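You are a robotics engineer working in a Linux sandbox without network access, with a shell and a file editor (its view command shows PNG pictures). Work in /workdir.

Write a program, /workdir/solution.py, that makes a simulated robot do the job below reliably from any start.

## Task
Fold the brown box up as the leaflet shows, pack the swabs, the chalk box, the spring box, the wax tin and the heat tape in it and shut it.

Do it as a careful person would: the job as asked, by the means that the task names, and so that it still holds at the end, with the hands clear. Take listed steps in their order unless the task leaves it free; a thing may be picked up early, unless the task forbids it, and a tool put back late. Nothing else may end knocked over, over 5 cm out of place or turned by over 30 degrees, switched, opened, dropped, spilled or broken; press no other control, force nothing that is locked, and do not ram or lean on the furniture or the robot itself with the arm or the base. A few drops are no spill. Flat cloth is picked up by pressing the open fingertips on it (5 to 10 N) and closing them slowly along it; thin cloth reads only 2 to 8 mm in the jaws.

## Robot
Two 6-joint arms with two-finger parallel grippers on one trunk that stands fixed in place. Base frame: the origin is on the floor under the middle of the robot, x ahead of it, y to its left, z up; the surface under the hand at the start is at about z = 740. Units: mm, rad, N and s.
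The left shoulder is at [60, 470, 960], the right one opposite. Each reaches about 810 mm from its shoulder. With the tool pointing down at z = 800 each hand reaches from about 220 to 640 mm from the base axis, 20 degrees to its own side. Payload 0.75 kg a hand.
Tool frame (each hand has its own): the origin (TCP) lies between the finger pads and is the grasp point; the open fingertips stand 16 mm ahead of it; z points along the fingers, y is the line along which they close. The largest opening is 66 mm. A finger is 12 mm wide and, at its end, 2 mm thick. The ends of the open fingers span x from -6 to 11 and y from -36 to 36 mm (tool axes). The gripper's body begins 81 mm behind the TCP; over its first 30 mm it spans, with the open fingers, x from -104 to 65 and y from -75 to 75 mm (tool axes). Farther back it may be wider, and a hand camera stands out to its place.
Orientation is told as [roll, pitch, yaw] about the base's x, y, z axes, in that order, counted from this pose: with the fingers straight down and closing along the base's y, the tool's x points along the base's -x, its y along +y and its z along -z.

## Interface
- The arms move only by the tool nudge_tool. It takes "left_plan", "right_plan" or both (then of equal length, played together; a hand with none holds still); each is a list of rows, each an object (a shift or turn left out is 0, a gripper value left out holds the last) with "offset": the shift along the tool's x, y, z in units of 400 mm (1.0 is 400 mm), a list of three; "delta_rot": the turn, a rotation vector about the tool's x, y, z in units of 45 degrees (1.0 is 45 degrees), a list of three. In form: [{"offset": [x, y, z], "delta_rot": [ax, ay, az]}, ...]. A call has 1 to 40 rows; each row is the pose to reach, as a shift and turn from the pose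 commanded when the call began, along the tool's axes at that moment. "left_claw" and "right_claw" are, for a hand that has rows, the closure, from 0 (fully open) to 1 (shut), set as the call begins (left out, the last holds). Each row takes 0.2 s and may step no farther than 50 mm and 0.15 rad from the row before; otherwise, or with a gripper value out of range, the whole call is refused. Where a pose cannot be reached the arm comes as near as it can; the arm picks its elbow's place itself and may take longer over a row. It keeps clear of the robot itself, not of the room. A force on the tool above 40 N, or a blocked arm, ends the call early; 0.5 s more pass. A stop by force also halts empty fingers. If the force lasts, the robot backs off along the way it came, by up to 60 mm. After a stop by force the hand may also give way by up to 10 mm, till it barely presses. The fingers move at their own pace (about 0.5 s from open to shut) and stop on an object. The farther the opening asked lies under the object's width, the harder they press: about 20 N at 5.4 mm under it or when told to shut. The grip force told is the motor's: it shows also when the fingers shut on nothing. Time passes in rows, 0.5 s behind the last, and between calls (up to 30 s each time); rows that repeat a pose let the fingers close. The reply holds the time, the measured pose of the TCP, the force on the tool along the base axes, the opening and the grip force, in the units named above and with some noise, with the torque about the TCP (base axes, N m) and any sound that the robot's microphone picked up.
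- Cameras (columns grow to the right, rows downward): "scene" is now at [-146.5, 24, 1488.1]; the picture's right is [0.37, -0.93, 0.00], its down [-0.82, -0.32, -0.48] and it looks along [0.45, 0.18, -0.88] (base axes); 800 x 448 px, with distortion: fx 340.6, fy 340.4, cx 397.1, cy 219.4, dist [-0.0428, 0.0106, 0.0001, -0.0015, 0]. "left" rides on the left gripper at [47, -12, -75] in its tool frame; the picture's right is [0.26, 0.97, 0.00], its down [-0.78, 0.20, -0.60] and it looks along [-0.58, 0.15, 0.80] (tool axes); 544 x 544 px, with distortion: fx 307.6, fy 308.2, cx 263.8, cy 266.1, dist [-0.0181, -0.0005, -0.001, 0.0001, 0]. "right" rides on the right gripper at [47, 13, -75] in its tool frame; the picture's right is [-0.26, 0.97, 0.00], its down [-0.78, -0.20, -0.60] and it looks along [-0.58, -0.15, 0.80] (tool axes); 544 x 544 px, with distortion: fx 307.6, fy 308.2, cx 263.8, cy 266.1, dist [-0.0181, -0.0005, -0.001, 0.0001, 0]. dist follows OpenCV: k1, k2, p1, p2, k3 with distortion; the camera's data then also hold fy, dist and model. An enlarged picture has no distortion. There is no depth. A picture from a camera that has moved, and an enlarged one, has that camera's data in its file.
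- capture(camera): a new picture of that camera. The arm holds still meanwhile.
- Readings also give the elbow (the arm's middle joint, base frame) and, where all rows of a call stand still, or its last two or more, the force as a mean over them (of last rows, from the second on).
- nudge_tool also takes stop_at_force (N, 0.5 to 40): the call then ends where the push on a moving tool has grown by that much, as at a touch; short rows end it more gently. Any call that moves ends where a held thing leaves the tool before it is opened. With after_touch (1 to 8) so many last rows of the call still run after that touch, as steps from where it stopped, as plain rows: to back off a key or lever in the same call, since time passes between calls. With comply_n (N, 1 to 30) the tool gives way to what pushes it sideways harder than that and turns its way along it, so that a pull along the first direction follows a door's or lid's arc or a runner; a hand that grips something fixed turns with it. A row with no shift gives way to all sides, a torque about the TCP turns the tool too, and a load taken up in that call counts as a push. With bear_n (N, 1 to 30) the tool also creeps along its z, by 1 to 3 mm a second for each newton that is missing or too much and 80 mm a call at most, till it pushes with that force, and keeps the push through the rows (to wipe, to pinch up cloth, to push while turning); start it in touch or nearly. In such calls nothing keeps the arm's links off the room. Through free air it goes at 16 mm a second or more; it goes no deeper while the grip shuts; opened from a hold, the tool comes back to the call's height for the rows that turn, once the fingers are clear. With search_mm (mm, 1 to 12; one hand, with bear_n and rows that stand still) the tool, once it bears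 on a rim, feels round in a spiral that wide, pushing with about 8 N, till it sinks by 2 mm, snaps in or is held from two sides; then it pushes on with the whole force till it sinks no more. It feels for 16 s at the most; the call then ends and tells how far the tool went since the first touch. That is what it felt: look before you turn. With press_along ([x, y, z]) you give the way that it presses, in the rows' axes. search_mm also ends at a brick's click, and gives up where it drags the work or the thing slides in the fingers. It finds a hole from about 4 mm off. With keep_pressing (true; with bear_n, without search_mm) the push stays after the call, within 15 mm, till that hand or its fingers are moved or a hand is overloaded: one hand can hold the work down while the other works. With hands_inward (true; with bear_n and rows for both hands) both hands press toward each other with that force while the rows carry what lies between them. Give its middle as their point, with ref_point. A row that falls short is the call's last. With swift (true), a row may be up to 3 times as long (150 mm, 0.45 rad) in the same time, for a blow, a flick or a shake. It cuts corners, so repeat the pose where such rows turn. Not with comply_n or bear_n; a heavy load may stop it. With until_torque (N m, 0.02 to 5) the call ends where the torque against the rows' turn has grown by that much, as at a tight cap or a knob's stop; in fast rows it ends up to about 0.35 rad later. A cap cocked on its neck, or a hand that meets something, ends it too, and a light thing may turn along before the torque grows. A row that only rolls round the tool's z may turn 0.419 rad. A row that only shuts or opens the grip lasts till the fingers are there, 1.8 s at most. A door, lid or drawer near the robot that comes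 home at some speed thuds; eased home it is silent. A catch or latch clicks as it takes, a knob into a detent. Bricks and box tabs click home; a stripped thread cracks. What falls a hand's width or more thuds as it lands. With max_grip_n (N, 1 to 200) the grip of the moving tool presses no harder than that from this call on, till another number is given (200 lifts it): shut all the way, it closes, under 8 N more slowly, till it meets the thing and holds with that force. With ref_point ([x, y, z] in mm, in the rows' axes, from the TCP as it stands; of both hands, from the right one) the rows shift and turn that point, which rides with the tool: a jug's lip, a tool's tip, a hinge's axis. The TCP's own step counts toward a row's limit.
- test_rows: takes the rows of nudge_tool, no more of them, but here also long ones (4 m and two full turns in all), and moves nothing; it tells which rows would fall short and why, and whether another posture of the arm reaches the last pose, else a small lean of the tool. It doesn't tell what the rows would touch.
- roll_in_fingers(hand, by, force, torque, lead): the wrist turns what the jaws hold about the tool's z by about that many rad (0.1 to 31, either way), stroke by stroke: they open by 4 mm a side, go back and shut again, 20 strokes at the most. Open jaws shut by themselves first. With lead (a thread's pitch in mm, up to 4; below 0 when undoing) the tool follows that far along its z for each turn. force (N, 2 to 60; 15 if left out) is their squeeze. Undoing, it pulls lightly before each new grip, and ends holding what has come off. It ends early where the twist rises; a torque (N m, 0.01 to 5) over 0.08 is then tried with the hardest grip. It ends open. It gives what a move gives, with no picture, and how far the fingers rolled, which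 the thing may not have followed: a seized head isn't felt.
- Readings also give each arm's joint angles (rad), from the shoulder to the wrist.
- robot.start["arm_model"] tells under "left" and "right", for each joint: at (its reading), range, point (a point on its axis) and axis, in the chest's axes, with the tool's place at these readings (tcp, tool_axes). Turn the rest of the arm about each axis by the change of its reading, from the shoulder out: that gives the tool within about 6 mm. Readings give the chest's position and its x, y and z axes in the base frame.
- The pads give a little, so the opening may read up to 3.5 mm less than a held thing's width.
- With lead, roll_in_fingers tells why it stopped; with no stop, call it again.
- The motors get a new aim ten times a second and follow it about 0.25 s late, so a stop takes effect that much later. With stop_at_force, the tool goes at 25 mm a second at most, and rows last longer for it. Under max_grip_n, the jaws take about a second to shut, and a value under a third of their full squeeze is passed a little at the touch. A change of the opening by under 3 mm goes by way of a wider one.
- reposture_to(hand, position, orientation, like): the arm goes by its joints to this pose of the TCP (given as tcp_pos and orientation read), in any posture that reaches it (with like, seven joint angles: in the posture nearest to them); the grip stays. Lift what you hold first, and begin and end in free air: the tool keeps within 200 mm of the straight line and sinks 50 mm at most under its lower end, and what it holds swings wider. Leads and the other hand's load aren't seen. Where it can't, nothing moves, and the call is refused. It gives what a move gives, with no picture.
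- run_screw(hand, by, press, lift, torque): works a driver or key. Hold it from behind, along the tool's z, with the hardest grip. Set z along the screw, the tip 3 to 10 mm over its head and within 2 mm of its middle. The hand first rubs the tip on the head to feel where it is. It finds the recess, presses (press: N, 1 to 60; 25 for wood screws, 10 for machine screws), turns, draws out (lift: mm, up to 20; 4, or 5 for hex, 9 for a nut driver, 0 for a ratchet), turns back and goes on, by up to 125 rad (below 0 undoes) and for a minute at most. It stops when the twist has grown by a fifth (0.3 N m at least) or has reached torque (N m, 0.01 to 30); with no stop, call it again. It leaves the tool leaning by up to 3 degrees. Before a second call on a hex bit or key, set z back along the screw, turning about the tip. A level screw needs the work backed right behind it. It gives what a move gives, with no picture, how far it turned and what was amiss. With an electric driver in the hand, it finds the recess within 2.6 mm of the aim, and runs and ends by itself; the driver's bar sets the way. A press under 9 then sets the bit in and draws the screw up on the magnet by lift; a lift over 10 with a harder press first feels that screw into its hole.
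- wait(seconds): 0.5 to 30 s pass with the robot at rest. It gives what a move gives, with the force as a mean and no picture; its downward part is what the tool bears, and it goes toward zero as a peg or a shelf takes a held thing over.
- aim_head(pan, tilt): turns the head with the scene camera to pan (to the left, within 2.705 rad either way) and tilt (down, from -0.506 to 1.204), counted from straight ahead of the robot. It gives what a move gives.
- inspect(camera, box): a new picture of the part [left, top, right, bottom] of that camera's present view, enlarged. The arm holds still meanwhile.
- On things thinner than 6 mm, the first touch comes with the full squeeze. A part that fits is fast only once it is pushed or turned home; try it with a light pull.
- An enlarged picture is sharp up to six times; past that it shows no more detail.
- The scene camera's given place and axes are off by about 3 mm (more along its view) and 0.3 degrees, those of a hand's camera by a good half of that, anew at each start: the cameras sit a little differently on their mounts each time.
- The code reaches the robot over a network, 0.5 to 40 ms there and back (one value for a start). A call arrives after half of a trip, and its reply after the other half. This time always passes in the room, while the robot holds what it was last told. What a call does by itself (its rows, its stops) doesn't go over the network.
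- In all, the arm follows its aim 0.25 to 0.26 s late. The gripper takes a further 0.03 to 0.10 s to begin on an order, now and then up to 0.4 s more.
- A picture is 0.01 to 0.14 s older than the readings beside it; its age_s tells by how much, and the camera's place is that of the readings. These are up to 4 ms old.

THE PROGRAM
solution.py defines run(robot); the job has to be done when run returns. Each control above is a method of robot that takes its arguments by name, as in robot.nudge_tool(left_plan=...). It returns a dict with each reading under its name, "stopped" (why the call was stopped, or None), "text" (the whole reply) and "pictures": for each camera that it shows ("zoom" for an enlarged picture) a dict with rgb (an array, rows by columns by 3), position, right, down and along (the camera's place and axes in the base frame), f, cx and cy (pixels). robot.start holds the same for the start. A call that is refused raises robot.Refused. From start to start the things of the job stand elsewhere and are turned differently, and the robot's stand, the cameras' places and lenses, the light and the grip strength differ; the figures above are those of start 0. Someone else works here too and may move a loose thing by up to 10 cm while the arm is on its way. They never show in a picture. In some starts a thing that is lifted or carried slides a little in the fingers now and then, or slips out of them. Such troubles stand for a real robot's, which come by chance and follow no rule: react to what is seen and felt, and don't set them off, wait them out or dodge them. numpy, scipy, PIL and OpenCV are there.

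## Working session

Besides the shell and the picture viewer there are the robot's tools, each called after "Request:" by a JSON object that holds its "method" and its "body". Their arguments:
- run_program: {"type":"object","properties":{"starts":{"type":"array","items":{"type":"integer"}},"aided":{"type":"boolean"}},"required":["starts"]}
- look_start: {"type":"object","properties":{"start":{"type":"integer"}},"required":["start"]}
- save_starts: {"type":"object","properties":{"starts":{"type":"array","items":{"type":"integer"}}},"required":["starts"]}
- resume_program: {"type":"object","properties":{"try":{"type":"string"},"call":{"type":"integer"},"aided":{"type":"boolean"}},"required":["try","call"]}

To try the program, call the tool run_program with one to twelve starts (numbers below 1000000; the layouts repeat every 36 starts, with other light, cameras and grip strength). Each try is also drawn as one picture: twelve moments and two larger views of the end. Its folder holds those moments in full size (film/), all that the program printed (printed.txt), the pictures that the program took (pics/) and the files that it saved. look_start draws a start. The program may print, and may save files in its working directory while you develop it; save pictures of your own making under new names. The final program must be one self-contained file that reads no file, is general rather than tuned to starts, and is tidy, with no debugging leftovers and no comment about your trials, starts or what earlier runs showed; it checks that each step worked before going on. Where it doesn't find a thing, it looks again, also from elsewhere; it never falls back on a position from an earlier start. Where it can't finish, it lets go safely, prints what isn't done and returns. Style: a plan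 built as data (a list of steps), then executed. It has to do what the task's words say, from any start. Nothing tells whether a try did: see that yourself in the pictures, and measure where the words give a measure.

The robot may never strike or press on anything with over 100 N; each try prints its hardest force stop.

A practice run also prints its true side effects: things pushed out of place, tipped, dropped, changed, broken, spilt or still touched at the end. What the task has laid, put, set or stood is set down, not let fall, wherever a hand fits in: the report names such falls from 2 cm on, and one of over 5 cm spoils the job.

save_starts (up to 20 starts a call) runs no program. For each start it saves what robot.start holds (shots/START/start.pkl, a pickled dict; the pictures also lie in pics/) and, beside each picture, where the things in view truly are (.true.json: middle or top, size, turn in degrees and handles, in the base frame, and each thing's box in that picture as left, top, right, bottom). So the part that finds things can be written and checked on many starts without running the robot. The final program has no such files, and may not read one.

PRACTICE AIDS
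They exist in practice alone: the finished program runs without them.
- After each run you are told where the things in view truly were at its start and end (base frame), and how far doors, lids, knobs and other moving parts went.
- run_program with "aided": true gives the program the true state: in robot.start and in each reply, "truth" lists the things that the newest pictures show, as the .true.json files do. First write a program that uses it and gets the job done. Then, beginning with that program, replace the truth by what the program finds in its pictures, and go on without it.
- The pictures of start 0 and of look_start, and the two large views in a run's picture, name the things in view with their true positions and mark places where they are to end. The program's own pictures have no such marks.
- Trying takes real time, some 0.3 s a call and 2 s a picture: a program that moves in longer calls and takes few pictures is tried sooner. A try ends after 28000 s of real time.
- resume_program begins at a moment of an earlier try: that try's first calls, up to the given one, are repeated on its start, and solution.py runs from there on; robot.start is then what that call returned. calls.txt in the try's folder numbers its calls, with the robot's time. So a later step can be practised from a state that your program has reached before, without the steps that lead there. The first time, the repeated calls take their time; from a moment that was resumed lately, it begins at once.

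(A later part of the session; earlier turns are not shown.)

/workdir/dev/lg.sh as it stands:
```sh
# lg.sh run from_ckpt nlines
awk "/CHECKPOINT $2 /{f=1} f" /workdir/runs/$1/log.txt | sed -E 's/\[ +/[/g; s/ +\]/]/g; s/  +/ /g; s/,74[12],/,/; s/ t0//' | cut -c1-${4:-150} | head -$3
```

```bash
cd /workdir && ls runs | tail -8; ls runs/074_start22 | head -80; for s in 3 6 22 23; do echo == $s; grep -E "CHECKPOINT|Could|FAILED" runs/074_start$s/log.txt | cut -c1-190; done; cat dev/dry.py
```

```text
073_start23
073_start26
073_start3
073_start6
074_start22
074_start23
074_start3
074_start6
c1.pkl
c10.pkl
c11.pkl
c12.pkl
c13.pkl
c14.pkl
c15.pkl
c16.pkl
c17.pkl
c18.pkl
c19.pkl
c2.pkl
c20.pkl
c21.pkl
c22.pkl
c23.pkl
c3.pkl
c4.pkl
c5.pkl
c6.pkl
c7.pkl
c8.pkl
c9.pkl
calls.txt
fail.pkl
film
film.png
log.txt
pics
printed.txt
solution.py
tr085.pkl
tr092.pkl
tr095.pkl
tr102.pkl
tr105.pkl
tr116.pkl
tr129.pkl
tr143.pkl
tr147.pkl
tr160.pkl
tr172.pkl
tr187.pkl
tr201.pkl
tr205.pkl
tr214.pkl
tr221.pkl
tr225.pkl
tr236.pkl
tr248.pkl
tr253.pkl
tr260.pkl
tr267.pkl
tr270.pkl
tr280.pkl
tr295.pkl
tr306.pkl
tr319.pkl
tr323.pkl
tr330.pkl
tr334.pkl
tr341.pkl
tr348.pkl
tr354.pkl
tr357.pkl
tr370.pkl
tr381.pkl
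tr396.pkl
tr399.pkl
tr407.pkl
tr420.pkl
tr432.pkl
tr440.pkl
tr443.pkl
tr452.pkl
tr455.pkl
tr464.pkl
tr467.pkl
tr478.pkl
tr488.pkl
== 3
CHECKPOINT c1 46 67 B448,-107,741,-34 t0 
CHECKPOINT c2 60 92 B448,-107,741,-34 t0 
CHECKPOINT c3 72 109 B422,-189,742,-34 t0 
CHECKPOINT c4 107 172 B418,-218,742,0 t0 fS=81
CHECKPOINT c5 144 231 B420,-216,742,0 t0 nS=80 fS=80
CHECKPOINT c6 166 271 B422,-215,742,0 t0 nS=92 fS=80 nF=-24 nB=-25
CHECKPOINT c7 177 299 B421,-215,742,0 t0 nS=89 nB=90
CHECKPOINT c8 188 326 B420,-215,742,0 t0 nS=89 fS=80 nF=90 nB=90
CHECKPOINT c9 206 354 B418,-213,742,0 t0 nS=89 fS=88 nF=90 fF=-14 fB=-14
CHECKPOINT c10 218 384 B419,-213,742,0 t0 fS=88 nF=90 fF=-14 nB=90 fB=91
CHECKPOINT c11 229 418 B420,-213,742,0 t0 nS=89 fS=88 nF=90 fF=89 fB=91
Could not fold up the front wall: the front wall does not stay up.
CHECKPOINT c12 312 552 B387,-205,741,1 t0 nS=89 fS=88 FW=41 nF=90 fF=88 nB=90 fB=90
CHECKPOINT c13 331 580 B383,-33,741,0 t0 nS=90 FW=91 WT=58 IW=121 nF=90 fF=90 nB=90 fB=90
Could not press its tabs into the slots: a move ended early: out of reach.
Could not press its tabs into the slots: the tabs have not clicked home.
Could not press its tabs into the slots: the tabs have not clicked home.
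Could not press its tabs into the slots: a move ended early: out of reach.
FAILED 13 press its tabs into the slots B379,-45,741,2 t0 nS=91 fS=90 FW=53 WT=37 IW=86 nF=91 fF=90 nB=89
CHECKPOINT fail 419 707 B379,-45,741,2 t0 nS=91 fS=90 FW=53 WT=37 IW=86 nF=91 fF=90 nB=89
== 6
CHECKPOINT c1 46 68 B511,-368,741,-1 t0 
CHECKPOINT c2 83 137 B511,-368,741,-1 t0 
CHECKPOINT c3 103 163 B412,-218,741,1 t0 
CHECKPOINT c4 144 233 B412,-215,742,0 t0 fS=81
CHECKPOINT c5 188 299 B410,-213,742,0 t0 nS=81 fS=80
CHECKPOINT c6 208 327 B412,-212,742,1 t0 nS=89 fS=80 nF=-16 nB=-17
CHECKPOINT c7 219 356 B410,-212,742,0 t0 nS=89 nB=90
CHECKPOINT c8 230 381 B409,-211,742,0 t0 nS=89 fS=80 nF=90 nB=90
CHECKPOINT c9 246 407 B407,-209,742,0 t0 nS=89 fS=88 nF=90 fF=-14 fB=-14
CHECKPOINT c10 258 440 B408,-209,742,1 t0 fS=88 nF=90 fF=-14 nB=90 fB=90
CHECKPOINT c11 269 473 B409,-209,742,1 t0 nS=89 fS=87 nF=90 fF=88 fB=90
CHECKPOINT c12 305 532 B385,-203,741,0 t0 nS=89 fS=87 FW=45 nF=89 fF=88 nB=90 fB=90
CHECKPOINT c13 320 556 B388,-42,741,-1 t0 nS=90 FW=90 WT=72 IW=108 nF=90 fF=90 nB=90 fB=90
Could not press its tabs into the slots: a move ended early: out of reach.
CHECKPOINT c14 353 607 B387,-53,741,0 t0 nS=90 FW=89 WT=88 IW=91 nF=90 nB=90
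Could not fold up the back wall: the front wall is not between the jaws.
Could not fold up the back wall: the front wall is not between the jaws.
Could not fold up the back wall: the front wall is not between the jaws.
CHECKPOINT c15 442 762 B387,-86,741,0 t0 nS=90 fS=90 FW=90 WT=85 IW=96 nF=90 fF=90 lid=2 flap=43
CHECKPOINT c16 454 791 B387,-87,741,0 t0 nS=90 fS=90 FW=90 WT=85 IW=96 nF=90 fF=90 flap=-5 fW=83
CHECKPOINT c17 466 819 B387,-87,741,0 t0 nS=90 fS=90 FW=90 WT=85 IW=96 nF=90 fF=90 flap=-5 nW=82
CHECKPOINT c18 478 846 B388,-87,741,0 t0 nS=90 fS=90 FW=90 WT=85 IW=96 nF=90 fF=90 flap=76
CHECKPOINT c19 488 865 B388,-87,741,0 t0 nS=90 fS=90 FW=90 WT=85 IW=96 nF=90 fF=90 lid=-2 flap=98
CHECKPOINT c20 491 870 B389,-96,741,0 t0 nS=90 fS=90 FW=89 WT=84 IW=95 nF=90 fF=90 lid=-3 flap=98
CHECKPOINT c21 507 896 B390,-97,741,0 t0 nS=90 fS=90 FW=89 WT=84 IW=95 nF=90 fF=90 nB=89 fB=89
Could not pack the chalk box: there is no way to pack the chalk box.
Could not pack the chalk box: there is no way to pack the chalk box.
Could not pack the chalk box: there is no way to pack the chalk box.
Could not pack the chalk box: there is no way to pack the chalk box.
FAILED 21 pack the chalk box B390,-97,741,0 t0 FW=89 WT=84 IW=95 nF=90 fF=90 lid=-3 flap=98 nW=82 fW=83
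CHECKPOINT fail 787 1328 B390,-97,741,0 t0 FW=89 WT=84 IW=95 nF=90 fF=90 lid=-3 flap=98 nW=82 fW=83
== 22
CHECKPOINT c1 46 69 B547,-291,741,3 t0 
CHECKPOINT c2 82 132 B547,-291,741,3 t0 
CHECKPOINT c3 102 157 B403,-210,741,8 t0 
CHECKPOINT c4 143 227 B416,-216,742,1 t0 fS=81
CHECKPOINT c5 201 311 B411,-212,742,1 t0 nS=81 fS=80
CHECKPOINT c6 221 339 B412,-212,742,1 t0 nS=88 fS=80 nF=-13 nB=-14
CHECKPOINT c7 233 370 B411,-211,742,1 t0 nS=88 nF=-13 nB=90
CHECKPOINT c8 244 395 B410,-211,742,1 t0 nS=89 fS=80 nF=90 nB=90
CHECKPOINT c9 267 436 B407,-209,742,1 t0 nS=89 fS=92 nF=90 fF=-32 fB=-32
CHECKPOINT c10 277 464 B408,-208,742,1 t0 fS=89 nF=90 fF=-32 nB=90 fB=90
CHECKPOINT c11 290 497 B418,-206,742,4 t0 nS=88 fS=91 nF=90 fF=89 fB=90
CHECKPOINT c12 342 576 B408,-184,741,3 t0 nS=88 fS=91 FW=46 nF=90 fF=90 nB=89 fB=90
CHECKPOINT c13 365 605 B403,-14,741,1 t0 nS=89 FW=90 WT=80 IW=100 nF=90 fF=90 nB=89 fB=89
CHECKPOINT c14 378 624 B403,-19,741,1 t0 nS=89 fS=90 FW=89 WT=86 IW=93 nF=90 fF=90 nB=89
Could not fold up the back wall: the front wall is not between the jaws.
CHECKPOINT c15 440 721 B405,-42,741,1 t0 nS=89 fS=90 FW=90 WT=86 IW=94 nF=90 fF=90 lid=2 flap=54
CHECKPOINT c16 452 751 B408,-43,741,2 t0 nS=89 fS=90 FW=90 WT=86 IW=94 nF=90 fF=90 flap=-2 fW=84
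CHECKPOINT c17 464 778 B408,-43,741,2 t0 nS=89 fS=90 FW=90 WT=86 IW=94 nF=90 fF=90 flap=-5 nW=84
CHECKPOINT c18 478 807 B409,-43,741,2 t0 nS=89 fS=90 FW=90 WT=86 IW=94 nF=90 fF=90 flap=77 nW=83
CHECKPOINT c19 488 826 B409,-43,741,2 t0 nS=89 fS=90 FW=90 WT=86 IW=94 nF=90 fF=90 lid=-8 flap=98
CHECKPOINT c20 491 831 B411,-49,741,2 t0 nS=89 fS=90 FW=89 WT=85 IW=94 nF=90 fF=90 lid=-8 flap=98
CHECKPOINT c21 506 856 B411,-50,741,2 t0 nS=89 fS=90 FW=89 WT=85 IW=94 nF=90 fF=90 nB=89 fB=89
CHECKPOINT c22 521 877 B411,-49,741,2 t0 nS=89 fS=90 FW=89 BW=22 WT=85 IW=94 nF=90 fF=90 fB=89
Could not pack the spring box: the left hand cannot reach [370. -20. 950.].
CHECKPOINT c23 576 960 B412,-50,741,2 t0 nS=89 fS=90 FW=89 BW=22 WT=85 IW=94 nF=90 nB=89 fB=89
Could not pack the wax tin: there is no way to pack the wax tin.
Could not pack the wax tin: there is no way to pack the wax tin.
Could not pack the wax tin: there is no way to pack the wax tin.
Could not pack the wax tin: there is no way to pack the wax tin.
FAILED 23 pack the wax tin B412,-50,741,2 t0 FW=89 WT=85 IW=94 nF=90 fF=90 lid=-8 flap=98 nW=83
CHECKPOINT fail 846 1434 B412,-50,741,2 t0 FW=89 WT=85 IW=94 nF=90 fF=90 lid=-8 flap=98 nW=83
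== 23
CHECKPOINT c1 46 69 B437,-215,741,8 t0 
CHECKPOINT c2 80 124 B437,-215,741,8 t0 
CHECKPOINT c3 90 136 B403,-212,741,10 t0 
CHECKPOINT c4 131 206 B420,-213,742,1 t0 fS=81
CHECKPOINT c5 177 271 B417,-215,742,0 t0 nS=82 fS=80
CHECKPOINT c6 204 314 B418,-214,742,0 t0 nS=91 fS=80 nF=-21 nB=-21
CHECKPOINT c7 215 345 B417,-214,742,0 t0 nS=89 nF=-21 nB=91
CHECKPOINT c8 226 370 B416,-214,742,0 t0 nS=89 fS=80 nF=91 nB=91
CHECKPOINT c9 242 396 B412,-211,742,0 t0 nS=89 fS=88 nF=91 fF=-12 fB=-13
CHECKPOINT c10 253 427 B413,-211,742,0 t0 fS=88 nF=91 fF=-12 nB=91 fB=91
CHECKPOINT c11 264 460 B415,-211,742,1 t0 nS=89 fS=88 nF=91 fF=89 fB=91
Could not fold up the front wall: a move ended early: stopped in row 12 (right hand): the force on the tool passed its limit at 40 N (the readings are from after the stop); the commanded pos
CHECKPOINT c12 308 531 B388,-202,741,0 t0 nS=89 fS=88 FW=46 nF=91 fF=89 nB=90 fB=90
CHECKPOINT c13 323 555 B389,-37,741,-1 t0 nS=90 FW=90 WT=80 IW=100 nF=90 fF=90 nB=90 fB=90
Could not press its tabs into the slots: a move ended early: out of reach.
Could not press its tabs into the slots: a move ended early: stopped in row 2 (left hand): the force on the tool passed its limit at 40 N (the readings are from after the stop); the commande
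CHECKPOINT c14 362 616 B388,-47,741,0 t0 nS=90 FW=89 WT=88 IW=91 nF=90 nB=90 fB=90
Could not fold up the back wall: the front wall is not between the jaws.
Could not fold up the back wall: the flap does not come up.
CHECKPOINT c15 562 897 B398,-79,741,-1 t0 nS=90 fS=89 FW=90 WT=87 IW=94 nF=90 fF=90 flap=44
CHECKPOINT c16 577 928 B399,-81,741,-1 t0 nS=90 fS=89 FW=90 WT=86 IW=94 nF=90 fF=90 flap=-4 fW=82
Could not fold in the near wing: a move ended early: out of reach.
Could not fold in the near wing: the front wall is not between the jaws.
Could not fold in the near wing: the right hand cannot reach [ 247. -444.  830.].
Could not fold in the near wing: the right hand cannot reach [ 246. -452.  829.].
FAILED 16 fold in the near wing B405,-104,741,-1 t0 nS=90 fS=89 FW=90 WT=84 IW=96 nF=90 fF=90 nB=89 fB=89
CHECKPOINT fail 631 1024 B405,-104,741,-1 t0 nS=90 fS=89 FW=90 WT=84 IW=96 nF=90 fF=90 nB=89 fB=89
"""Kinematic dry run: catches Python errors and unreachable poses. Vision is stubbed."""
import sys,os,json,pickle,numpy as np,io,contextlib
os.makedirs('/tmp/dry',exist_ok=True); os.chdir('/tmp/dry')
G={'__name__':'sol'}; exec(compile(open('/workdir/solution.py').read(),'/workdir/solution.py','exec'),G); G['DRY']=True
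st=int(sys.argv[1]); S=pickle.load(open(f'/workdir/shots/{st}/start.pkl','rb')); S['truth']=json.load(open(f'/workdir/shots/{st}/pics/000_scene.true.json'))['things']
def _b(*r): return np.stack(np.meshgrid(*[np.linspace(a,b,2+int(abs(b-a)/10)) for a,b in r]),-1).reshape(-1,3)
HULL0=np.vstack([_b((-27,27),(-27,27),(-45,-75)),_b((-33,22),(-75,75),(-80,-108)),_b((-110,-35),(-25,25),(-92,-135)),_b((40,65),(-25,25),(-70,-92)),_b((-35,35),(-35,35),(-108,-230))])
from scipy.spatial import cKDTree
def call(s,name,**k):
    r=dict(S); r["pictures"]=dict(S["pictures"],zoom=S["pictures"]["scene"]); HH=[]; f=sys._getframe(1); w=[]
    while f: w.append(f'{f.f_code.co_name}+{f.f_lineno-f.f_code.co_firstlineno}'); f=f.f_back
    G['D'].t+=.8+.2*len(k.get('left_plan',k.get('right_plan',[])))+k.get('seconds',0)
    for a in s.arms:
        a.q=a.goal.copy(); a.force=-a.push
        if a.name+'_claw' in k: a.width=66*(1-k[a.name+'_claw']) or (HELD[0] if any(x.startswith('take') for x in w) else 0)
        p,R=G['forward'](a.name,a.q+a.offsets); H=p+HULL0@R.T; HH.append(H)
        if H[:,2].min()<744: print('DRY table',w[4:8],a.name,H[:,2].min(),file=sys.stderr)
        if ((H[:,0]-.3*(H[:,2]-740))*(H[:,1]<110)).max()>615: print('DRY leaflet',w[4:8],(H[:,0]-.3*(H[:,2]-740)).max(),file=sys.stderr)
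        if ((H[:,0]<188)&(H[:,2]<843)).any(): print('DRY plate',w[4:8],a.name,file=sys.stderr)
    d=cKDTree(HH[0]).query(HH[1])[0].min()
    if d<20: print('DRY hands',w[4:8],d,file=sys.stderr)
    return r
G['Rig'].call=call; G['Arm'].regain_aim=lambda a:None
G['fit_outline']=lambda v,m,s,r:np.zeros(len(s))
G['Job']._fitted=lambda s,b,*a:b; G['View'].votes=lambda *a:np.array([300,0]); G['fingertip_error']=lambda *a:0; _ck=G['check']; G['check']=lambda h,c:_ck(h,c) if 'no way' in c or 'no room' in c else None
TT={t['name']:t for t in S['truth']}
def find(t,v,a):
    if t.pose is None: t.pose=np.r_[TT[t.name]['centre'][:2],TT[t.name]['yaw']] if t.name in TT else np.array([640.,230,0])
    return True
G['Thing'].find=find
_pc=G['plan_carry']
def pc(job,t,*a):
    r=_pc(job,t,*a); HELD[0]=t.width; print('PLAN',t.name,t.pose,r and (r[0].name,r[1],np.round(r[3]))); return r
G['plan_carry']=pc; HELD=[0]
b=[t for t in S['truth'] if t['name']=='brown box'][0]
G['search_box']=lambda *a:(1,np.r_[b['centre'][:2],(b['yaw']+360)%360-180])
class Rb: start=S; Refused=RuntimeError
with contextlib.redirect_stdout(sys.stdout if len(sys.argv)>2 else io.StringIO()): G['run'](Rb)
print('dry ok',int(G['D'].t),'s',len(G['D'].views),'views')
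```

View /workdir/runs/074_start22/film.png

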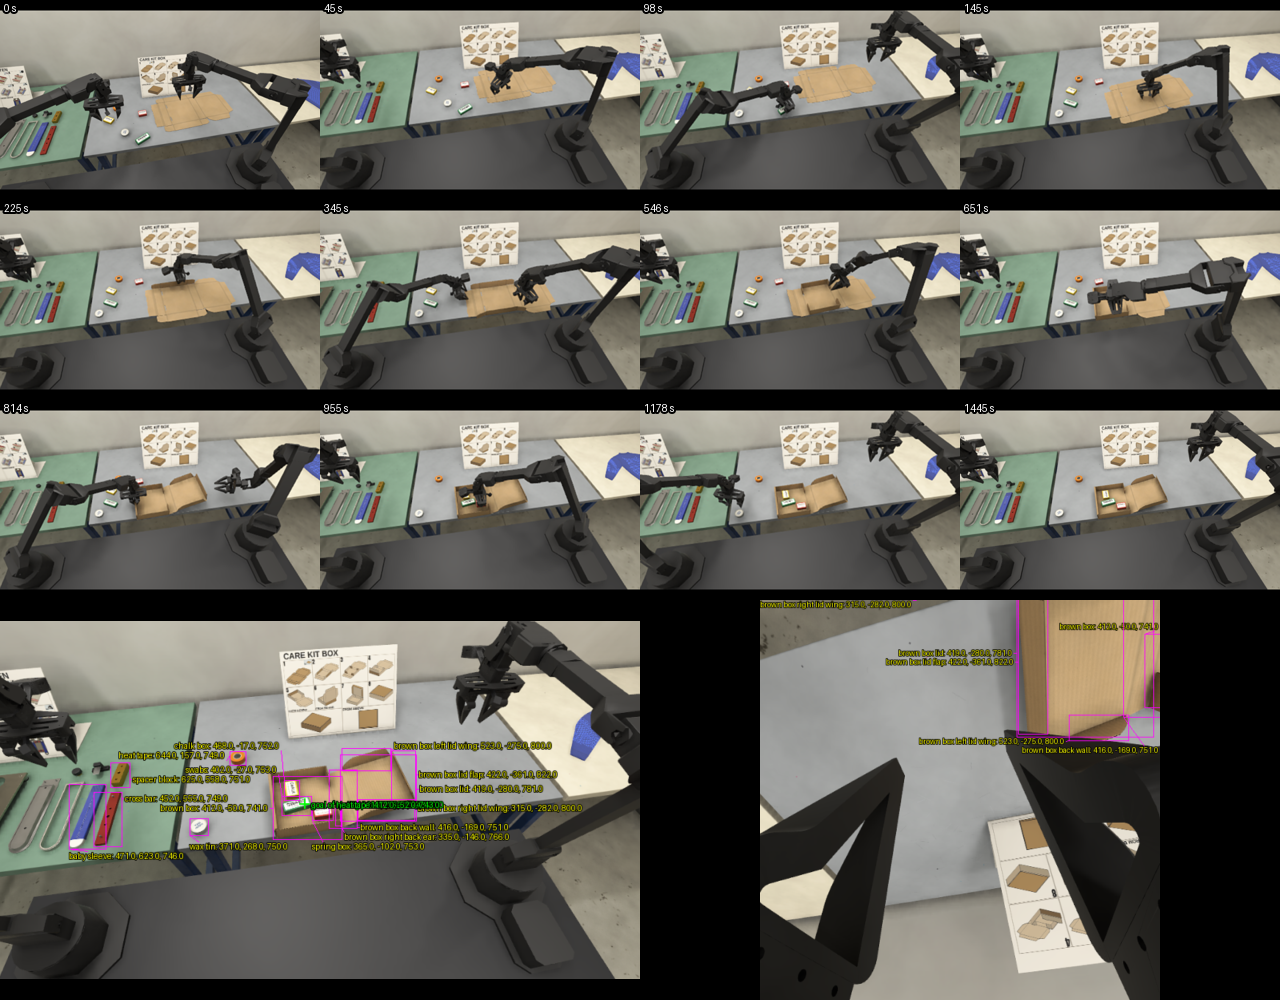

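```bash
cd /workdir && sh dev/lg.sh 074_start6 c11 140 140 | grep -v "park+\|draw_back"
```

```text
CHECKPOINT c11 269 473 B409,-209,1 nS=89 fS=87 nF=90 fF=88 fB=90
272 481 hover+3 r e [0.1 -0.2 -0.] z80.0 w 65.9 F [-9 -11 1] B407,-205,1 
274 481 track [406.2 -204.6 1.4] [373 9] [138 2] | B407,-205,1 
275 483 stroke+4 r e [0.9 0.7 0.8] z30.8 w 65.9 F [-5 -6 3] B407,-205,1 
276 485 stroke+5 r e [0.5 0.6 0.2] z6.0 w 65.9 F [1 3 4] B407,-205,1 
277 486 stroke+5 r e [-0.2 -1.1 1.5] z2.3 w 65.9 F [8 9 24] B407,-205,1 
278 488 stroke+6 r e [-0.6 1. 0.2] z2.4 w 63.4 F [3 9 22] B407,-206,1 
279 491 stroke+9 r e [-3.3 -7.9 -9.6] z-6.2 w 28.4 F [2 3 15] B407,-212,2 WT=8 IW=2
281 494 stroke+11 r e [-4.4 -5.7 -8.7] z-5.2 w 27.5 F [-1 0 -4] B407,-211,2 
282 496 stroke+12 r e [-0.1 -0.9 -0.4] z11.1 w 65.5 F [-8 -9 2] B408,-218,2 
283 498 stroke+14 r e [-0.7 0.2 0.5] z55.5 w 65.5 F [-9 -12 2] B408,-218,2 
285 498 track [407.2 -217.5 2.] wt=10/8 [246 13] [129 4] | B408,-218,2 
286 503 hover+3 r e [0.8 1.1 2.2] z82.2 w 35.6 F [10 2 -4] B408,-218,2 
288 503 track [406.9 -216.4 2.] [387 12] [64 28] | B408,-218,2 
289 506 pin+12 r e [-0.8 -0.6 0.1] z9.9 w 35.6 F [-5 -2 4] B408,-218,2 
290 508 pin+12 r e [-1. -1.5 1.3] z6.1 w 35.5 F [-4 -3 22] B408,-218,2 
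291 508 slide_box+11 r e [-0.1 -0. 0.4] z6.5 w 35.5 F [2 1 7] B408,-218,2 
292 510 slide_box+12 r e [-0.5 -0.5 0.5] z6.6 w 35.8 F [9 -1 2] B384,-201,1 
293 511 slide_box+14 r e [-0. 0.1 -0.4] z6.3 w 35.8 F [4 1 16] B384,-201,1 
294 511 track [381.9 -200.7 1.] [319 7] | B384,-201,1 
295 515 hover+3 l e [-0.3 0.7 -0.1] z69.9 w 0.0 F [2 0 4] B384,-201,1 
297 515 track [383.3 -201.2 1.] [321 7] [49 18] | B384,-201,1 
298 518 raise_front+11 l e [-0.9 1. -0.5] z2.5 w 0.0 F [-6 7 6] B384,-201,1 
299 520 raise_front+12 l e [-7.5 -3. -0.6] z2.4 w 0.0 F [-9 14 7] B384,-202,1 WT=6
300 524 raise_front+13 l e [-4.1 -3.6 2.7] z89.4 w 0.0 F [-10 15 4] B385,-202,0 FW=86 WT=19 IW=9
302 529 raise_front+15 l e [0.6 1. 1.1] z52.9 w 0.0 F [10 -11 -6] B385,-203,0 FW=45 WT=11 IW=4
304 529 track [382.2 -202.3 0.2] fw=44/45 wt=18/11 [296 13] [22 0] | B385,-203,0 
305 532 raise_front+18 l e [-0.2 0.3 0.6] z92.4 w 0.0 F [9 -7 -6] B385,-203,0 
CHECKPOINT c12 305 532 B385,-203,0 nS=89 fS=87 FW=45 nF=89 fF=88 nB=90 fB=90
306 533 slide_box+11 r e [0.2 -1.3 -0.1] z6.5 w 35.6 F [-1 0 6] B385,-203,0 
307 537 slide_box+12 r e [5.1 -4.9 -0.2] z6.4 w 35.6 F [-4 -12 18] B387,-43,0 FW=41
308 538 slide_box+14 r e [-0.4 -0.2 -0.] z6.4 w 35.6 F [0 1 15] B387,-43,0 
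309 538 track [385. -42.9 -0.2] [249 17] | B387,-43,0 
310 540 hover+3 l e [-1. -0.4 0.7] z100.7 w 49.9 F [0 0 -7] B387,-43,0 
312 540 track [384.3 -46.7 -0.1] fw=41/41 wt=23/10 iw=-9/4 [270 10] [15 3] | B387,-43,0 
313 542 roll_front+7 l e [-0.1 0.7 -0.3] z49.3 w 49.9 F [-6 5 4] B387,-43,0 
314 546 roll_front+8 l e [-0.9 0.5 -1.3] z80.4 w 49.3 F [-10 13 3] B387,-43,0 FW=90 WT=19 IW=8 fF=90
315 548 roll_front+10 l e [-0.2 -0.1 -0.7] z48.3 w 49.7 F [-8 13 7] B387,-43,0 WT=82 IW=15 nF=92 fF=93
316 551 roll_front+12 l e [-3.9 -3.2 -2.7] z11.6 w 50.8 F [-3 0 8] B387,-43,0 WT=98 IW=58 nF=91 fF=91
317 552 roll_front+16 l e [-6.1 -0.9 0.2] z13.2 w 21.4 F [-13 16 7] B385,-40,0 FW=89 WT=93 IW=67 fF=90
318 554 roll_front+16 l e [-2.2 2.7 1.6] z14.6 w 10.6 F [5 -6 -1] B387,-41,-1 WT=70 IW=107
319 556 roll_front+16 l e [-2. 3.3 0.6] z13.6 w 8.3 F [-14 18 8] B388,-42,-1 FW=90 WT=72
320 556 roll_front+20 l e [-2. 3. 0.6] z13.6 w 8.3 F [-4 6 13] B388,-42,-1 
CHECKPOINT c13 320 556 B388,-42,-1 nS=90 FW=90 WT=72 IW=108 nF=90 fF=90 nB=90 fB=90
321 558 lift_off+1 r e [-2.6 -2.1 -7.1] z92.9 w 35.6 F [1 1 -8] B388,-45,-1 fS=90
322 562 seat_tabs+8 r e [-0.4 -0.2 -0.6] z99.4 w 0.0 F [-4 -9 0] B389,-45,-1 
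323 564 hover+3 r e [-0.4 -0.2 -0.2] z79.8 w 0.0 F [-3 -14 1] B389,-45,-1 
325 564 track [388.7 -45.3 -1.2] [162 6] [43 2] | B389,-45,-1 
326 566 seat_tabs+10 r e [-0.6 1.6 0.5] z58.5 w 0.0 F [-4 -14 3] B389,-45,-1 
327 566 seat_tabs+10 r e [-0.1 1.1 0.3] z58.3 w 0.0 F [-1 -7 2] B389,-45,-1 
328 568 seat_tabs+10 r e [-0.4 -0.3 0.6] z53.6 w 0.0 F [2 7 22] B389,-45,-1 
!! 329 None ['heard: click, click']
329 569 seat_tabs+11 l e [-0.6 -0.2 -0.4] z12.6 w 9.2 F [-1 1 5] B389,-45,-1 WT=84 IW=97
330 570 seat_tabs+12 l e [-0.4 -0.2 -1.7] z11.3 w 66.1 F [-3 4 2] B389,-45,-1 WT=86 IW=93
!! 331 None ['right hand out of reach, approached as far as the arm can: row 3 (row 3: the arm would meet the other arm; short by 12.0 mm an
331 571 lift_off+1 r e [0. 0. 0.] z72.9 w 0.0 F [5 15 -6] B388,-49,-1 
Could not press its tabs into the slots: a move ended early: out of reach.
!! 333 None ['right hand out of reach, approached as far as the arm can: row 1 (row 1: the arm would meet the other arm; short by 13.0 mm an
!! 334 None ['left hand out of reach, approached as far as the arm can: row 1 (row 1: the arm would meet the other arm; short by 5.0 mm and 
341 586 track [386.1 -48.9 -0.6] [356 11] | B388,-49,-1 
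342 589 lift_off+1 r e [0.4 -0.2 -0.6] z99.4 w 0.0 F [1 1 4] B388,-49,-1 
343 592 seat_tabs+8 r e [0. -0.4 -0.8] z99.2 w 0.0 F [-2 -8 2] B388,-49,-1 
344 594 hover+3 r e [0.4 1.2 0.5] z80.5 w 0.0 F [-3 -16 1] B388,-49,-1 
346 594 track [388.2 -48. -0.6] [184 18] [74 3] | B388,-49,-1 
347 596 seat_tabs+10 r e [-0.3 0.5 -0.3] z57.7 w 0.0 F [-2 -4 3] B388,-49,-1 
348 598 seat_tabs+10 r e [-0.6 -0.8 -0.5] z52.5 w 0.0 F [0 4 20] B388,-49,-1 
349 599 seat_tabs+11 l e [-3.5 1.3 -0.6] z304.7 w 54.4 F [-1 -1 -1] B388,-49,-1 
350 600 seat_tabs+12 l e [-3. 1. -0.6] z304.7 w 66.1 F [4 0 2] B388,-49,-1 
351 602 lift_off+1 r e [-0.2 -2.6 -8.9] z91.1 w 0.0 F [1 2 -6] B387,-53,0 
352 604 seat_tabs+14 r e [-0.5 1.6 1.1] z101.1 w 0.0 F [4 12 -4] B387,-53,0 
353 607 lift_off+1 l e [0.6 1.2 -0.6] z99.4 w 66.1 F [2 0 6] B387,-53,0 
CHECKPOINT c14 353 607 B387,-53,0 nS=90 FW=89 WT=88 IW=91 nF=90 nB=90
354 610 hover+3 l e [-0.4 -0.2 0.6] z85.6 w 40.0 F [-10 14 2] B387,-53,0 
356 610 track [382.7 -55. 0.1] [192 15] [51 4] | B387,-53,0 
357 614 hold_front+10 l e [-0.3 0.9 -0.5] z6.5 w 40.0 F [-4 5 4] B387,-53,0 
358 615 hold_front+10 l e [-0.4 0.3 0.2] z2.2 w 39.4 F [3 -2 21] B387,-53,0 
359 616 hold_front+10 l e [0.1 0. 0.] z2.2 w 39.4 F [2 -2 21] B387,-53,0 
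360 622 hold_front+11 l e [-1.1 -2.8 0.] z2.3 w 13.0 F [4 -4 19] B386,-52,0 
Could not fold up the back wall: the front wall is not between the jaws.
369 638 track [384.5 -54.8 0.2] bw=-1/-0 l=1/-0 f=1/0 [350 15] | B386,-55,0 
370 642 hover+3 l e [0.6 -0.4 0.6] z85.6 w 40.0 F [-9 13 2] B386,-55,0 
372 642 track [382.5 -56.9 0.3] [330 9] [51 6] | B386,-55,0 
373 646 hold_front+10 l e [0. 0.1 -0.1] z6.9 w 40.0 F [-1 0 4] B386,-55,0 
374 647 hold_front+10 l e [-0.8 1.2 0.4] z2.4 w 39.8 F [-7 10 22] B386,-55,0 
375 648 hold_front+10 l e [0. -0.1 -0.] z2.4 w 39.8 F [0 1 20] B386,-55,0 
376 654 hold_front+11 l e [-1.1 -1.7 -0.1] z2.4 w 15.8 F [1 -2 21] B385,-51,0 
Could not fold up the back wall: the front wall is not between the jaws.
385 668 track [385.7 -68.9 0.1] bw=-1/0 l=1/-0 f=0/0 [345 16] | B387,-69,0 
386 672 hover+3 l e [-0.3 0.1 0.7] z85.7 w 40.0 F [-10 13 1] B387,-69,0 
388 672 track [383.4 -71.2 0.3] [328 8] [53 4] | B387,-69,0 
389 676 hold_front+10 l e [0.9 0.3 0.6] z7.6 w 40.0 F [1 0 4] B387,-69,0 
390 677 hold_front+10 l e [-0.2 1.3 0.2] z2.2 w 39.6 F [-8 13 22] B387,-69,0 
391 678 hold_front+10 l e [0. -0. -0.1] z2.2 w 39.8 F [6 -8 21] B387,-69,0 
392 684 hold_front+11 l e [-1.6 -2.4 0.1] z2.3 w 15.7 F [2 -4 19] B386,-66,0 
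Could not fold up the back wall: the front wall is not between the jaws.
401 698 track [386.3 -87.7 0.1] bw=-1/0 l=1/-0 f=1/0 [348 19] | B388,-88,0 
402 703 hover+3 l e [0.4 -0.3 0.] z85.0 w 40.0 F [-10 17 1] B388,-88,0 
404 703 track [383.8 -89.9 0.2] [332 9] [53 4] | B388,-88,0 
405 706 hold_front+10 l e [0.3 0.4 -0.7] z6.3 w 40.0 F [1 -2 4] B388,-88,0 
406 708 hold_front+10 l e [-0.4 0.9 0.3] z2.3 w 39.4 F [4 -6 22] B388,-88,0 
407 709 hold_front+10 l e [0. 0. 0.] z2.3 w 39.4 F [0 0 21] B388,-88,0 
408 710 hold_front+11 l e [-1.5 -0.2 -0.] z2.3 w 8.6 F [3 -5 21] B387,-86,0 IW=96
409 712 hover+3 r e [1. -0.2 0.7] z80.7 w 66.1 F [2 -1 4] B387,-86,0 
411 712 track [384.9 -87.6 0.2] [298 9] [80 0] | B387,-86,0 
412 715 stroke+4 r e [-0.9 0. -0.6] z29.4 w 66.1 F [0 0 4] B387,-86,0 
413 716 stroke+5 r e [-0. -0.3 -0.4] z5.4 w 66.1 F [0 0 4] B387,-86,0 
414 718 stroke+5 r e [-2.2 -0.7 0.7] z1.5 w 66.1 F [-1 0 28] B387,-86,0 
```

```bash
cd /workdir && cp -r src /tmp/src_074 && grep -h -B3 -A3 "click" runs/074_start22/log.txt runs/074_start23/log.txt | cut -c1-140 | head -30; sh dev/lg.sh 074_start22 c14 200 130 | grep -v "park+\|draw_back\|stroke" | sed -n '14,100p'
```

```text
361 599 roll_front+12 l e [-2.  -1.8 -2.2] z12.1 w 50.4 F [-5  3  8] B402,-16,741,2 t0 nS=90 FW=89 WT=97 IW=61
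362 601 roll_front+16 l e [-4.3 -0.6  0.6] z13.6 w 21.4 F [-14  16   5] B400,-12,741,2 t0 WT=91 IW=70
363 602 roll_front+16 l e [-0.3  3.3  1.4] z14.4 w 9.9 F [ 8 -7  0] B403,-14,741,1 t0 WT=70 IW=110
!! 364 None ['heard: click, click']
364 604 roll_front+16 l e [-0.1  3.6  0.9] z13.9 w 8.3 F [-13  16   7] B403,-14,741,1 t0 FW=90 WT=80 IW=100
365 605 roll_front+20 l e [-0.1  3.8  0.9] z13.9 w 8.3 F [-3  6 12] B403,-14,741,1 t0 
CHECKPOINT c13 365 605 B403,-14,741,1 t0 nS=89 FW=90 WT=80 IW=100 nF=90 fF=90 nB=89 fB=89
--
319 550 roll_front+12 l e [-2.5 -2.6 -1.9] z12.4 w 50.7 F [-6  3  7] B388,-39,741,0 t0 WT=98 IW=58 nF=92 fF=92
320 551 roll_front+16 l e [-4.4 -0.   0.4] z13.4 w 20.3 F [-14  17   7] B387,-35,741,0 t0 WT=88 IW=74 nF=90 fF=90
321 552 roll_front+16 l e [-1.6  3.9  1.6] z14.6 w 9.8 F [ 7 -7  2] B389,-36,741,0 t0 WT=70 IW=110
!! 322 None ['heard: click, click']
322 554 roll_front+16 l e [-0.6  4.   0.9] z13.9 w 8.2 F [-14  18   8] B389,-37,741,-1 t0 WT=80 IW=100
323 555 roll_front+20 l e [-0.6  3.9  0.9] z13.9 w 8.2 F [-13  16  11] B389,-37,741,-1 t0 
CHECKPOINT c13 323 555 B389,-37,741,-1 t0 nS=90 FW=90 WT=80 IW=100 nF=90 fF=90 nB=90 fB=90
400 662 hold_front+10 l e [-2.4 2.8 -3.3] z3.7 w 39.6 F [-7 8 4] B404,-39,1 
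401 663 hold_front+10 l e [0.2 -0.5 -1.] z6.0 w 39.6 F [2 -2 -7] B404,-39,1 
402 664 hold_front+10 l e [1. -0.3 1.] z3.0 w 38.9 F [-10 12 22] B404,-39,1 
403 665 hold_front+10 l e [0.2 -0.3 0.1] z3.1 w 38.4 F [-14 14 24] B404,-39,1 
404 666 hold_front+11 l e [0.7 -3.5 0.4] z3.4 w 8.3 F [-6 6 22] B404,-42,1 
405 669 hover+3 r e [1.1 -0.5 -1.2] z78.8 w 66.0 F [2 -1 4] B404,-42,1 
407 669 track [403.8 -46.6 0.3] [214 4] [81 0] | B404,-42,1 
420 686 track [403.7 -46.8 0.3] f=15/14 [205 4] [121 0] | B405,-42,1 
432 703 track [404.6 -46.2 0.4] f=54/54 [200 4] [77 2] | B405,-42,1 
433 706 raise_back+8 r e [2.1 -0.7 0.3] z70.4 w 0.0 F [-4 1 3] B405,-42,1 
434 708 raise_back+9 r e [-0.2 0.5 -0.7] z19.5 w 0.0 F [-7 1 5] B405,-42,1 
435 710 raise_back+10 r e [1.4 1.8 1.] z21.1 w 0.0 F [7 -4 -5] B405,-42,1 flap=65
436 715 raise_back+11 r e [1.6 1.7 1.8] z236.9 w 0.0 F [-8 -7 1] B405,-42,1 lid=16 flap=73
438 721 raise_back+13 r e [1.5 0.7 0.6] z122.2 w 0.0 F [2 0 4] B405,-42,1 lid=2 flap=54
440 721 track [404.8 -47.2 0.4] bw=28/nan l=1/2 f=54/54 [233 6] [97 8] | B405,-42,1 
CHECKPOINT c15 440 721 B405,-42,1 nS=89 fS=90 FW=90 WT=86 IW=94 nF=90 fF=90 lid=2 flap=54
441 727 fold_in+12 r e [0.1 -0.8 0.9] z141.1 w 66.0 F [-16 2 2] B407,-42,2 
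443 727 track [407.6 -44.5 1.3] bw=35/nan l=1/nan f=54/54 [245 8] [175 14] | B407,-42,2 
444 730 fold_in+14 r e [-0. 0. -0.1] z123.3 w 40.0 F [4 -1 3] B407,-42,2 
445 731 fold_in+15 r e [-0.2 -0. -0.5] z122.8 w 1.8 F [-1 0 4] B408,-42,2 fW=18
446 737 fold_in+17 r e [2.3 -2.2 -1.4] z126.7 w 2.3 F [12 0 -6] B409,-43,3 lid=-11 flap=-18 fW=143
448 746 fold_in+20 r e [1.1 -2.2 0.] z138.7 w 1.8 F [-11 -1 2] B408,-43,2 lid=-8 flap=-2 fW=84
449 748 fold_in+22 r e [1. -2.1 0.1] z138.8 w 29.9 F [-2 0 0] B408,-43,2 lid=-10
450 751 fold_in+23 r e [-0.4 -0.3 -0.9] z218.9 w 29.9 F [1 0 -7] B408,-43,2 
452 751 track [408.3 -46.9 1.3] bw=30/nan l=-11/nan f=0/-2 fw=84/84 [238 5] [139 7] | B408,-43,2 
CHECKPOINT c16 452 751 B408,-43,2 nS=89 fS=90 FW=90 WT=86 IW=94 nF=90 fF=90 flap=-2 fW=84
453 756 fold_in+12 r e [1.7 -0.6 -0.3] z110.4 w 65.8 F [6 -4 -8] B408,-43,2 
455 756 track [407.8 -46.3 1.6] bw=28/nan l=-10/nan f=0/-2 [237 5] [162 26] | B408,-43,2 
456 758 fold_in+14 r e [1.2 -0.6 0.5] z81.7 w 39.8 F [0 -1 5] B408,-43,2 
457 759 fold_in+15 r e [0.7 -0.4 -0.1] z81.2 w 1.8 F [1 -2 4] B408,-43,2 nW=18
458 765 fold_in+17 r e [-2.1 -1.4 -0.5] z86.3 w 2.1 F [-6 0 3] B408,-43,2 lid=-13 flap=-21 nW=142
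460 774 fold_in+20 r e [0.3 -1.2 -1.4] z97.8 w 1.8 F [6 -2 -9] B408,-43,2 flap=-5 nW=84
461 776 fold_in+22 r e [0.5 -1.2 -1.3] z97.8 w 29.9 F [0 -1 -2] B408,-43,2 
462 778 fold_in+23 r e [-1.7 1.6 -0.5] z159.5 w 29.9 F [0 2 -6] B408,-43,2 
464 778 track [408.3 -45.5 1.3] bw=31/nan l=-14/nan f=18/-5 nw=85/84 [224 16] [126 25] | B408,-43,2 
CHECKPOINT c17 464 778 B408,-43,2 nS=89 fS=90 FW=90 WT=86 IW=94 nF=90 fF=90 flap=-5 nW=84
465 783 fold_in+12 r e [0.3 2.1 0.3] z124.1 w 65.8 F [1 -3 4] B408,-43,2 
467 783 track [407.3 -46.8 1.5] bw=31/nan l=-14/-14 f=-4/-5 [233 7] [88 31] | B408,-43,2 
468 786 fold_in+14 r e [-2.3 0.2 -1.1] z90.0 w 39.8 F [-7 -1 5] B408,-43,2 
469 786 fold_in+14 r e [2. -0.7 0.7] z91.8 w 39.8 F [-7 0 5] B408,-43,2 
470 787 fold_in+14 r e [1.1 -0.1 -0.8] z90.3 w 39.8 F [2 0 3] B408,-43,2 
471 789 fold_in+15 r e [1. -0.2 -0.7] z90.3 w 1.8 F [0 -1 4] B408,-43,2 lid=-10 flap=19
472 794 fold_in+17 r e [1.5 -2.6 2.6] z89.9 w 1.8 F [-5 -6 8] B408,-43,2 lid=2 flap=135
474 803 fold_in+20 r e [1.6 -1.9 0.3] z98.2 w 1.8 F [9 7 -5] B409,-43,2 lid=-6 flap=77
475 805 fold_in+22 r e [0.6 -3. -0.3] z97.6 w 29.9 F [-3 -3 0] B409,-43,2 
476 807 fold_in+23 r e [0.9 -1.2 -1.5] z180.2 w 29.9 F [7 3 -4] B409,-43,2 
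478 807 track [408.2 -47.5 1.6] bw=23/nan l=-4/nan f=77/77 [202 11] [122 5] | B409,-43,2 
CHECKPOINT c18 478 807 B409,-43,2 nS=89 fS=90 FW=90 WT=86 IW=94 nF=90 fF=90 flap=77 nW=83
479 810 flatten_flap+13 r e [-0.2 -0.7 -0.7] z178.3 w 29.9 F [7 2 -2] B409,-43,2 
480 814 flatten_flap+14 r e [-0.1 -1. 0.5] z126.2 w 49.9 F [-4 4 4] B409,-43,2 
481 816 flatten_flap+15 r e [0.9 -0.6 0.6] z108.6 w 49.9 F [-1 -1 4] B409,-43,2 
482 818 flatten_flap+16 r e [3. -6.5 1.6] z88.4 w 49.9 F [-5 -4 6] B409,-43,2 lid=-8 flap=126
483 819 flatten_flap+17 r e [4.3 -6.8 1.2] z88.0 w 3.9 F [-4 -5 7] B409,-43,2 lid=-6 flap=172
485 823 flatten_flap+19 r e [1.7 -1.4 0.] z86.9 w 49.7 F [-4 -1 4] B409,-43,2 flap=129
486 826 flatten_flap+20 r e [-0.8 1.3 0.2] z125.0 w 49.7 F [-1 3 -8] B409,-43,2 lid=-8 flap=98
488 826 track [408.8 -45.1 1.7] bw=21/nan l=-7/-8 f=98/98 [218 21] [79 19] | B409,-43,2 
CHECKPOINT c19 488 826 B409,-43,2 nS=89 fS=90 FW=90 WT=86 IW=94 nF=90 fF=90 lid=-8 flap=98
489 828 release_front+4 l e [1.5 -1.8 -0.1] z3.2 w 8.3 F [-11 12 5] B410,-44,2 
490 829 release_front+5 l e [3.5 -0.9 0.1] z3.5 w 40.0 F [-7 9 6] B411,-49,2 
491 831 lift_off+1 l e [1.2 0.9 -2.] z98.0 w 40.2 F [2 -3 -7] B411,-49,2 
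CHECKPOINT c20 491 831 B411,-49,2 nS=89 fS=90 FW=89 WT=85 IW=94 nF=90 fF=90 lid=-8 flap=98
494 840 take+8 l e [-0. -0.5 0.7] z85.6 w 66.0 F [11 -5 -4] B411,-49,2 
495 find swabs left [439.1 201.9 59.1] 6.40 ([435.0, 205.0, 750.0], -119.0, 0)
496 842 take+13 l e [-1. 0.6 -0.4] z11.1 w 49.9 F [0 1 4] B411,-49,2 
497 844 take+14 l e [-1.2 0.1 -0.7] z10.8 w 32.2 F [-8 5 5] B411,-49,2 
498 846 take+18 l e [-0.1 -0.9 0.1] z76.5 w 32.2 F [2 -1 -8] B411,-49,2 
499 848 hover+3 l e [0.1 -0.1 -0.4] z81.1 w 32.2 F [-12 14 1] B411,-49,2 
501 848 track [409.5 -52.5 0.9] [252 25] [113 6] | B411,-49,2 
502 851 set_down+4 l e [-0.1 -0.2 0.3] z38.7 w 32.2 F [1 0 4] B411,-49,2 
503 852 set_down+5 l e [-1.4 -0.2 1.1] z14.0 w 32.2 F [-4 5 11] B412,-50,2 BW=22
504 854 set_down+7 l e [-0.5 0. -1.6] z11.4 w 43.0 F [9 -10 8] B411,-51,2 
505 856 set_down+9 l e [-0.2 -0.2 -0.1] z87.9 w 43.0 F [11 -14 -4] B411,-50,2 
506 find swabs left [403.3 -32.6 -81.6] 11.39 ([402.0, -27.0, 753.0], -80.0, 0)
CHECKPOINT c21 506 856 B411,-50,2 nS=89 fS=90 FW=89 WT=85 IW=94 nF=90 fF=90 nB=89 fB=89
507 859 take+8 l e [-0.9 1.1 0.4] z81.8 w 66.0 F [1 -2 4] B411,-50,2 
508 find chalk box left [541.4 199.8 56.2] 3.27 ([537.0, 205.0, 749.0], -123.0, 0)
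509 861 take+13 l e [0.4 -0.4 -1.] z10.9 w 55.9 F [2 -2 3] B411,-50,2 
510 862 take+14 l e [-0.2 -0.7 -2.6] z9.3 w 38.9 F [-4 2 4] B411,-50,2 
511 864 take+18 l e [0.3 -0.3 -0.8] z76.1 w 38.9 F [1 -1 -7] B411,-50,2 
512 867 hover+3 l e [-0.6 -3.2 0.7] z82.6 w 38.9 F [-5 8 1] B411,-50,2 
514 867 track [411.2 -53.3 1.] [229 27] [47 4] | B411,-50,2 
515 870 set_down+4 l e [-2.2 0.8 -2.4] z36.5 w 38.9 F [-6 9 3] B411,-50,2 
516 870 set_down+4 l e [-1.9 1.1 -3.] z35.9 w 38.9 F [-6 8 3] B411,-50,2 
517 871 set_down+4 l e [-0.8 1.1 -2.7] z36.2 w 38.9 F [-12 19 1] B411,-50,2 
518 873 set_down+5 l e [1.3 -0.5 -1.1] z12.3 w 38.9 F [-3 4 7] B411,-50,2 
519 874 set_down+7 l e [1.3 -1.2 -1.] z12.4 w 49.2 F [2 -5 6] B412,-50,2 
520 877 set_down+9 l e [0.9 1.7 -2.4] z82.4 w 48.8 F [12 -18 -5] B411,-49,2 
```

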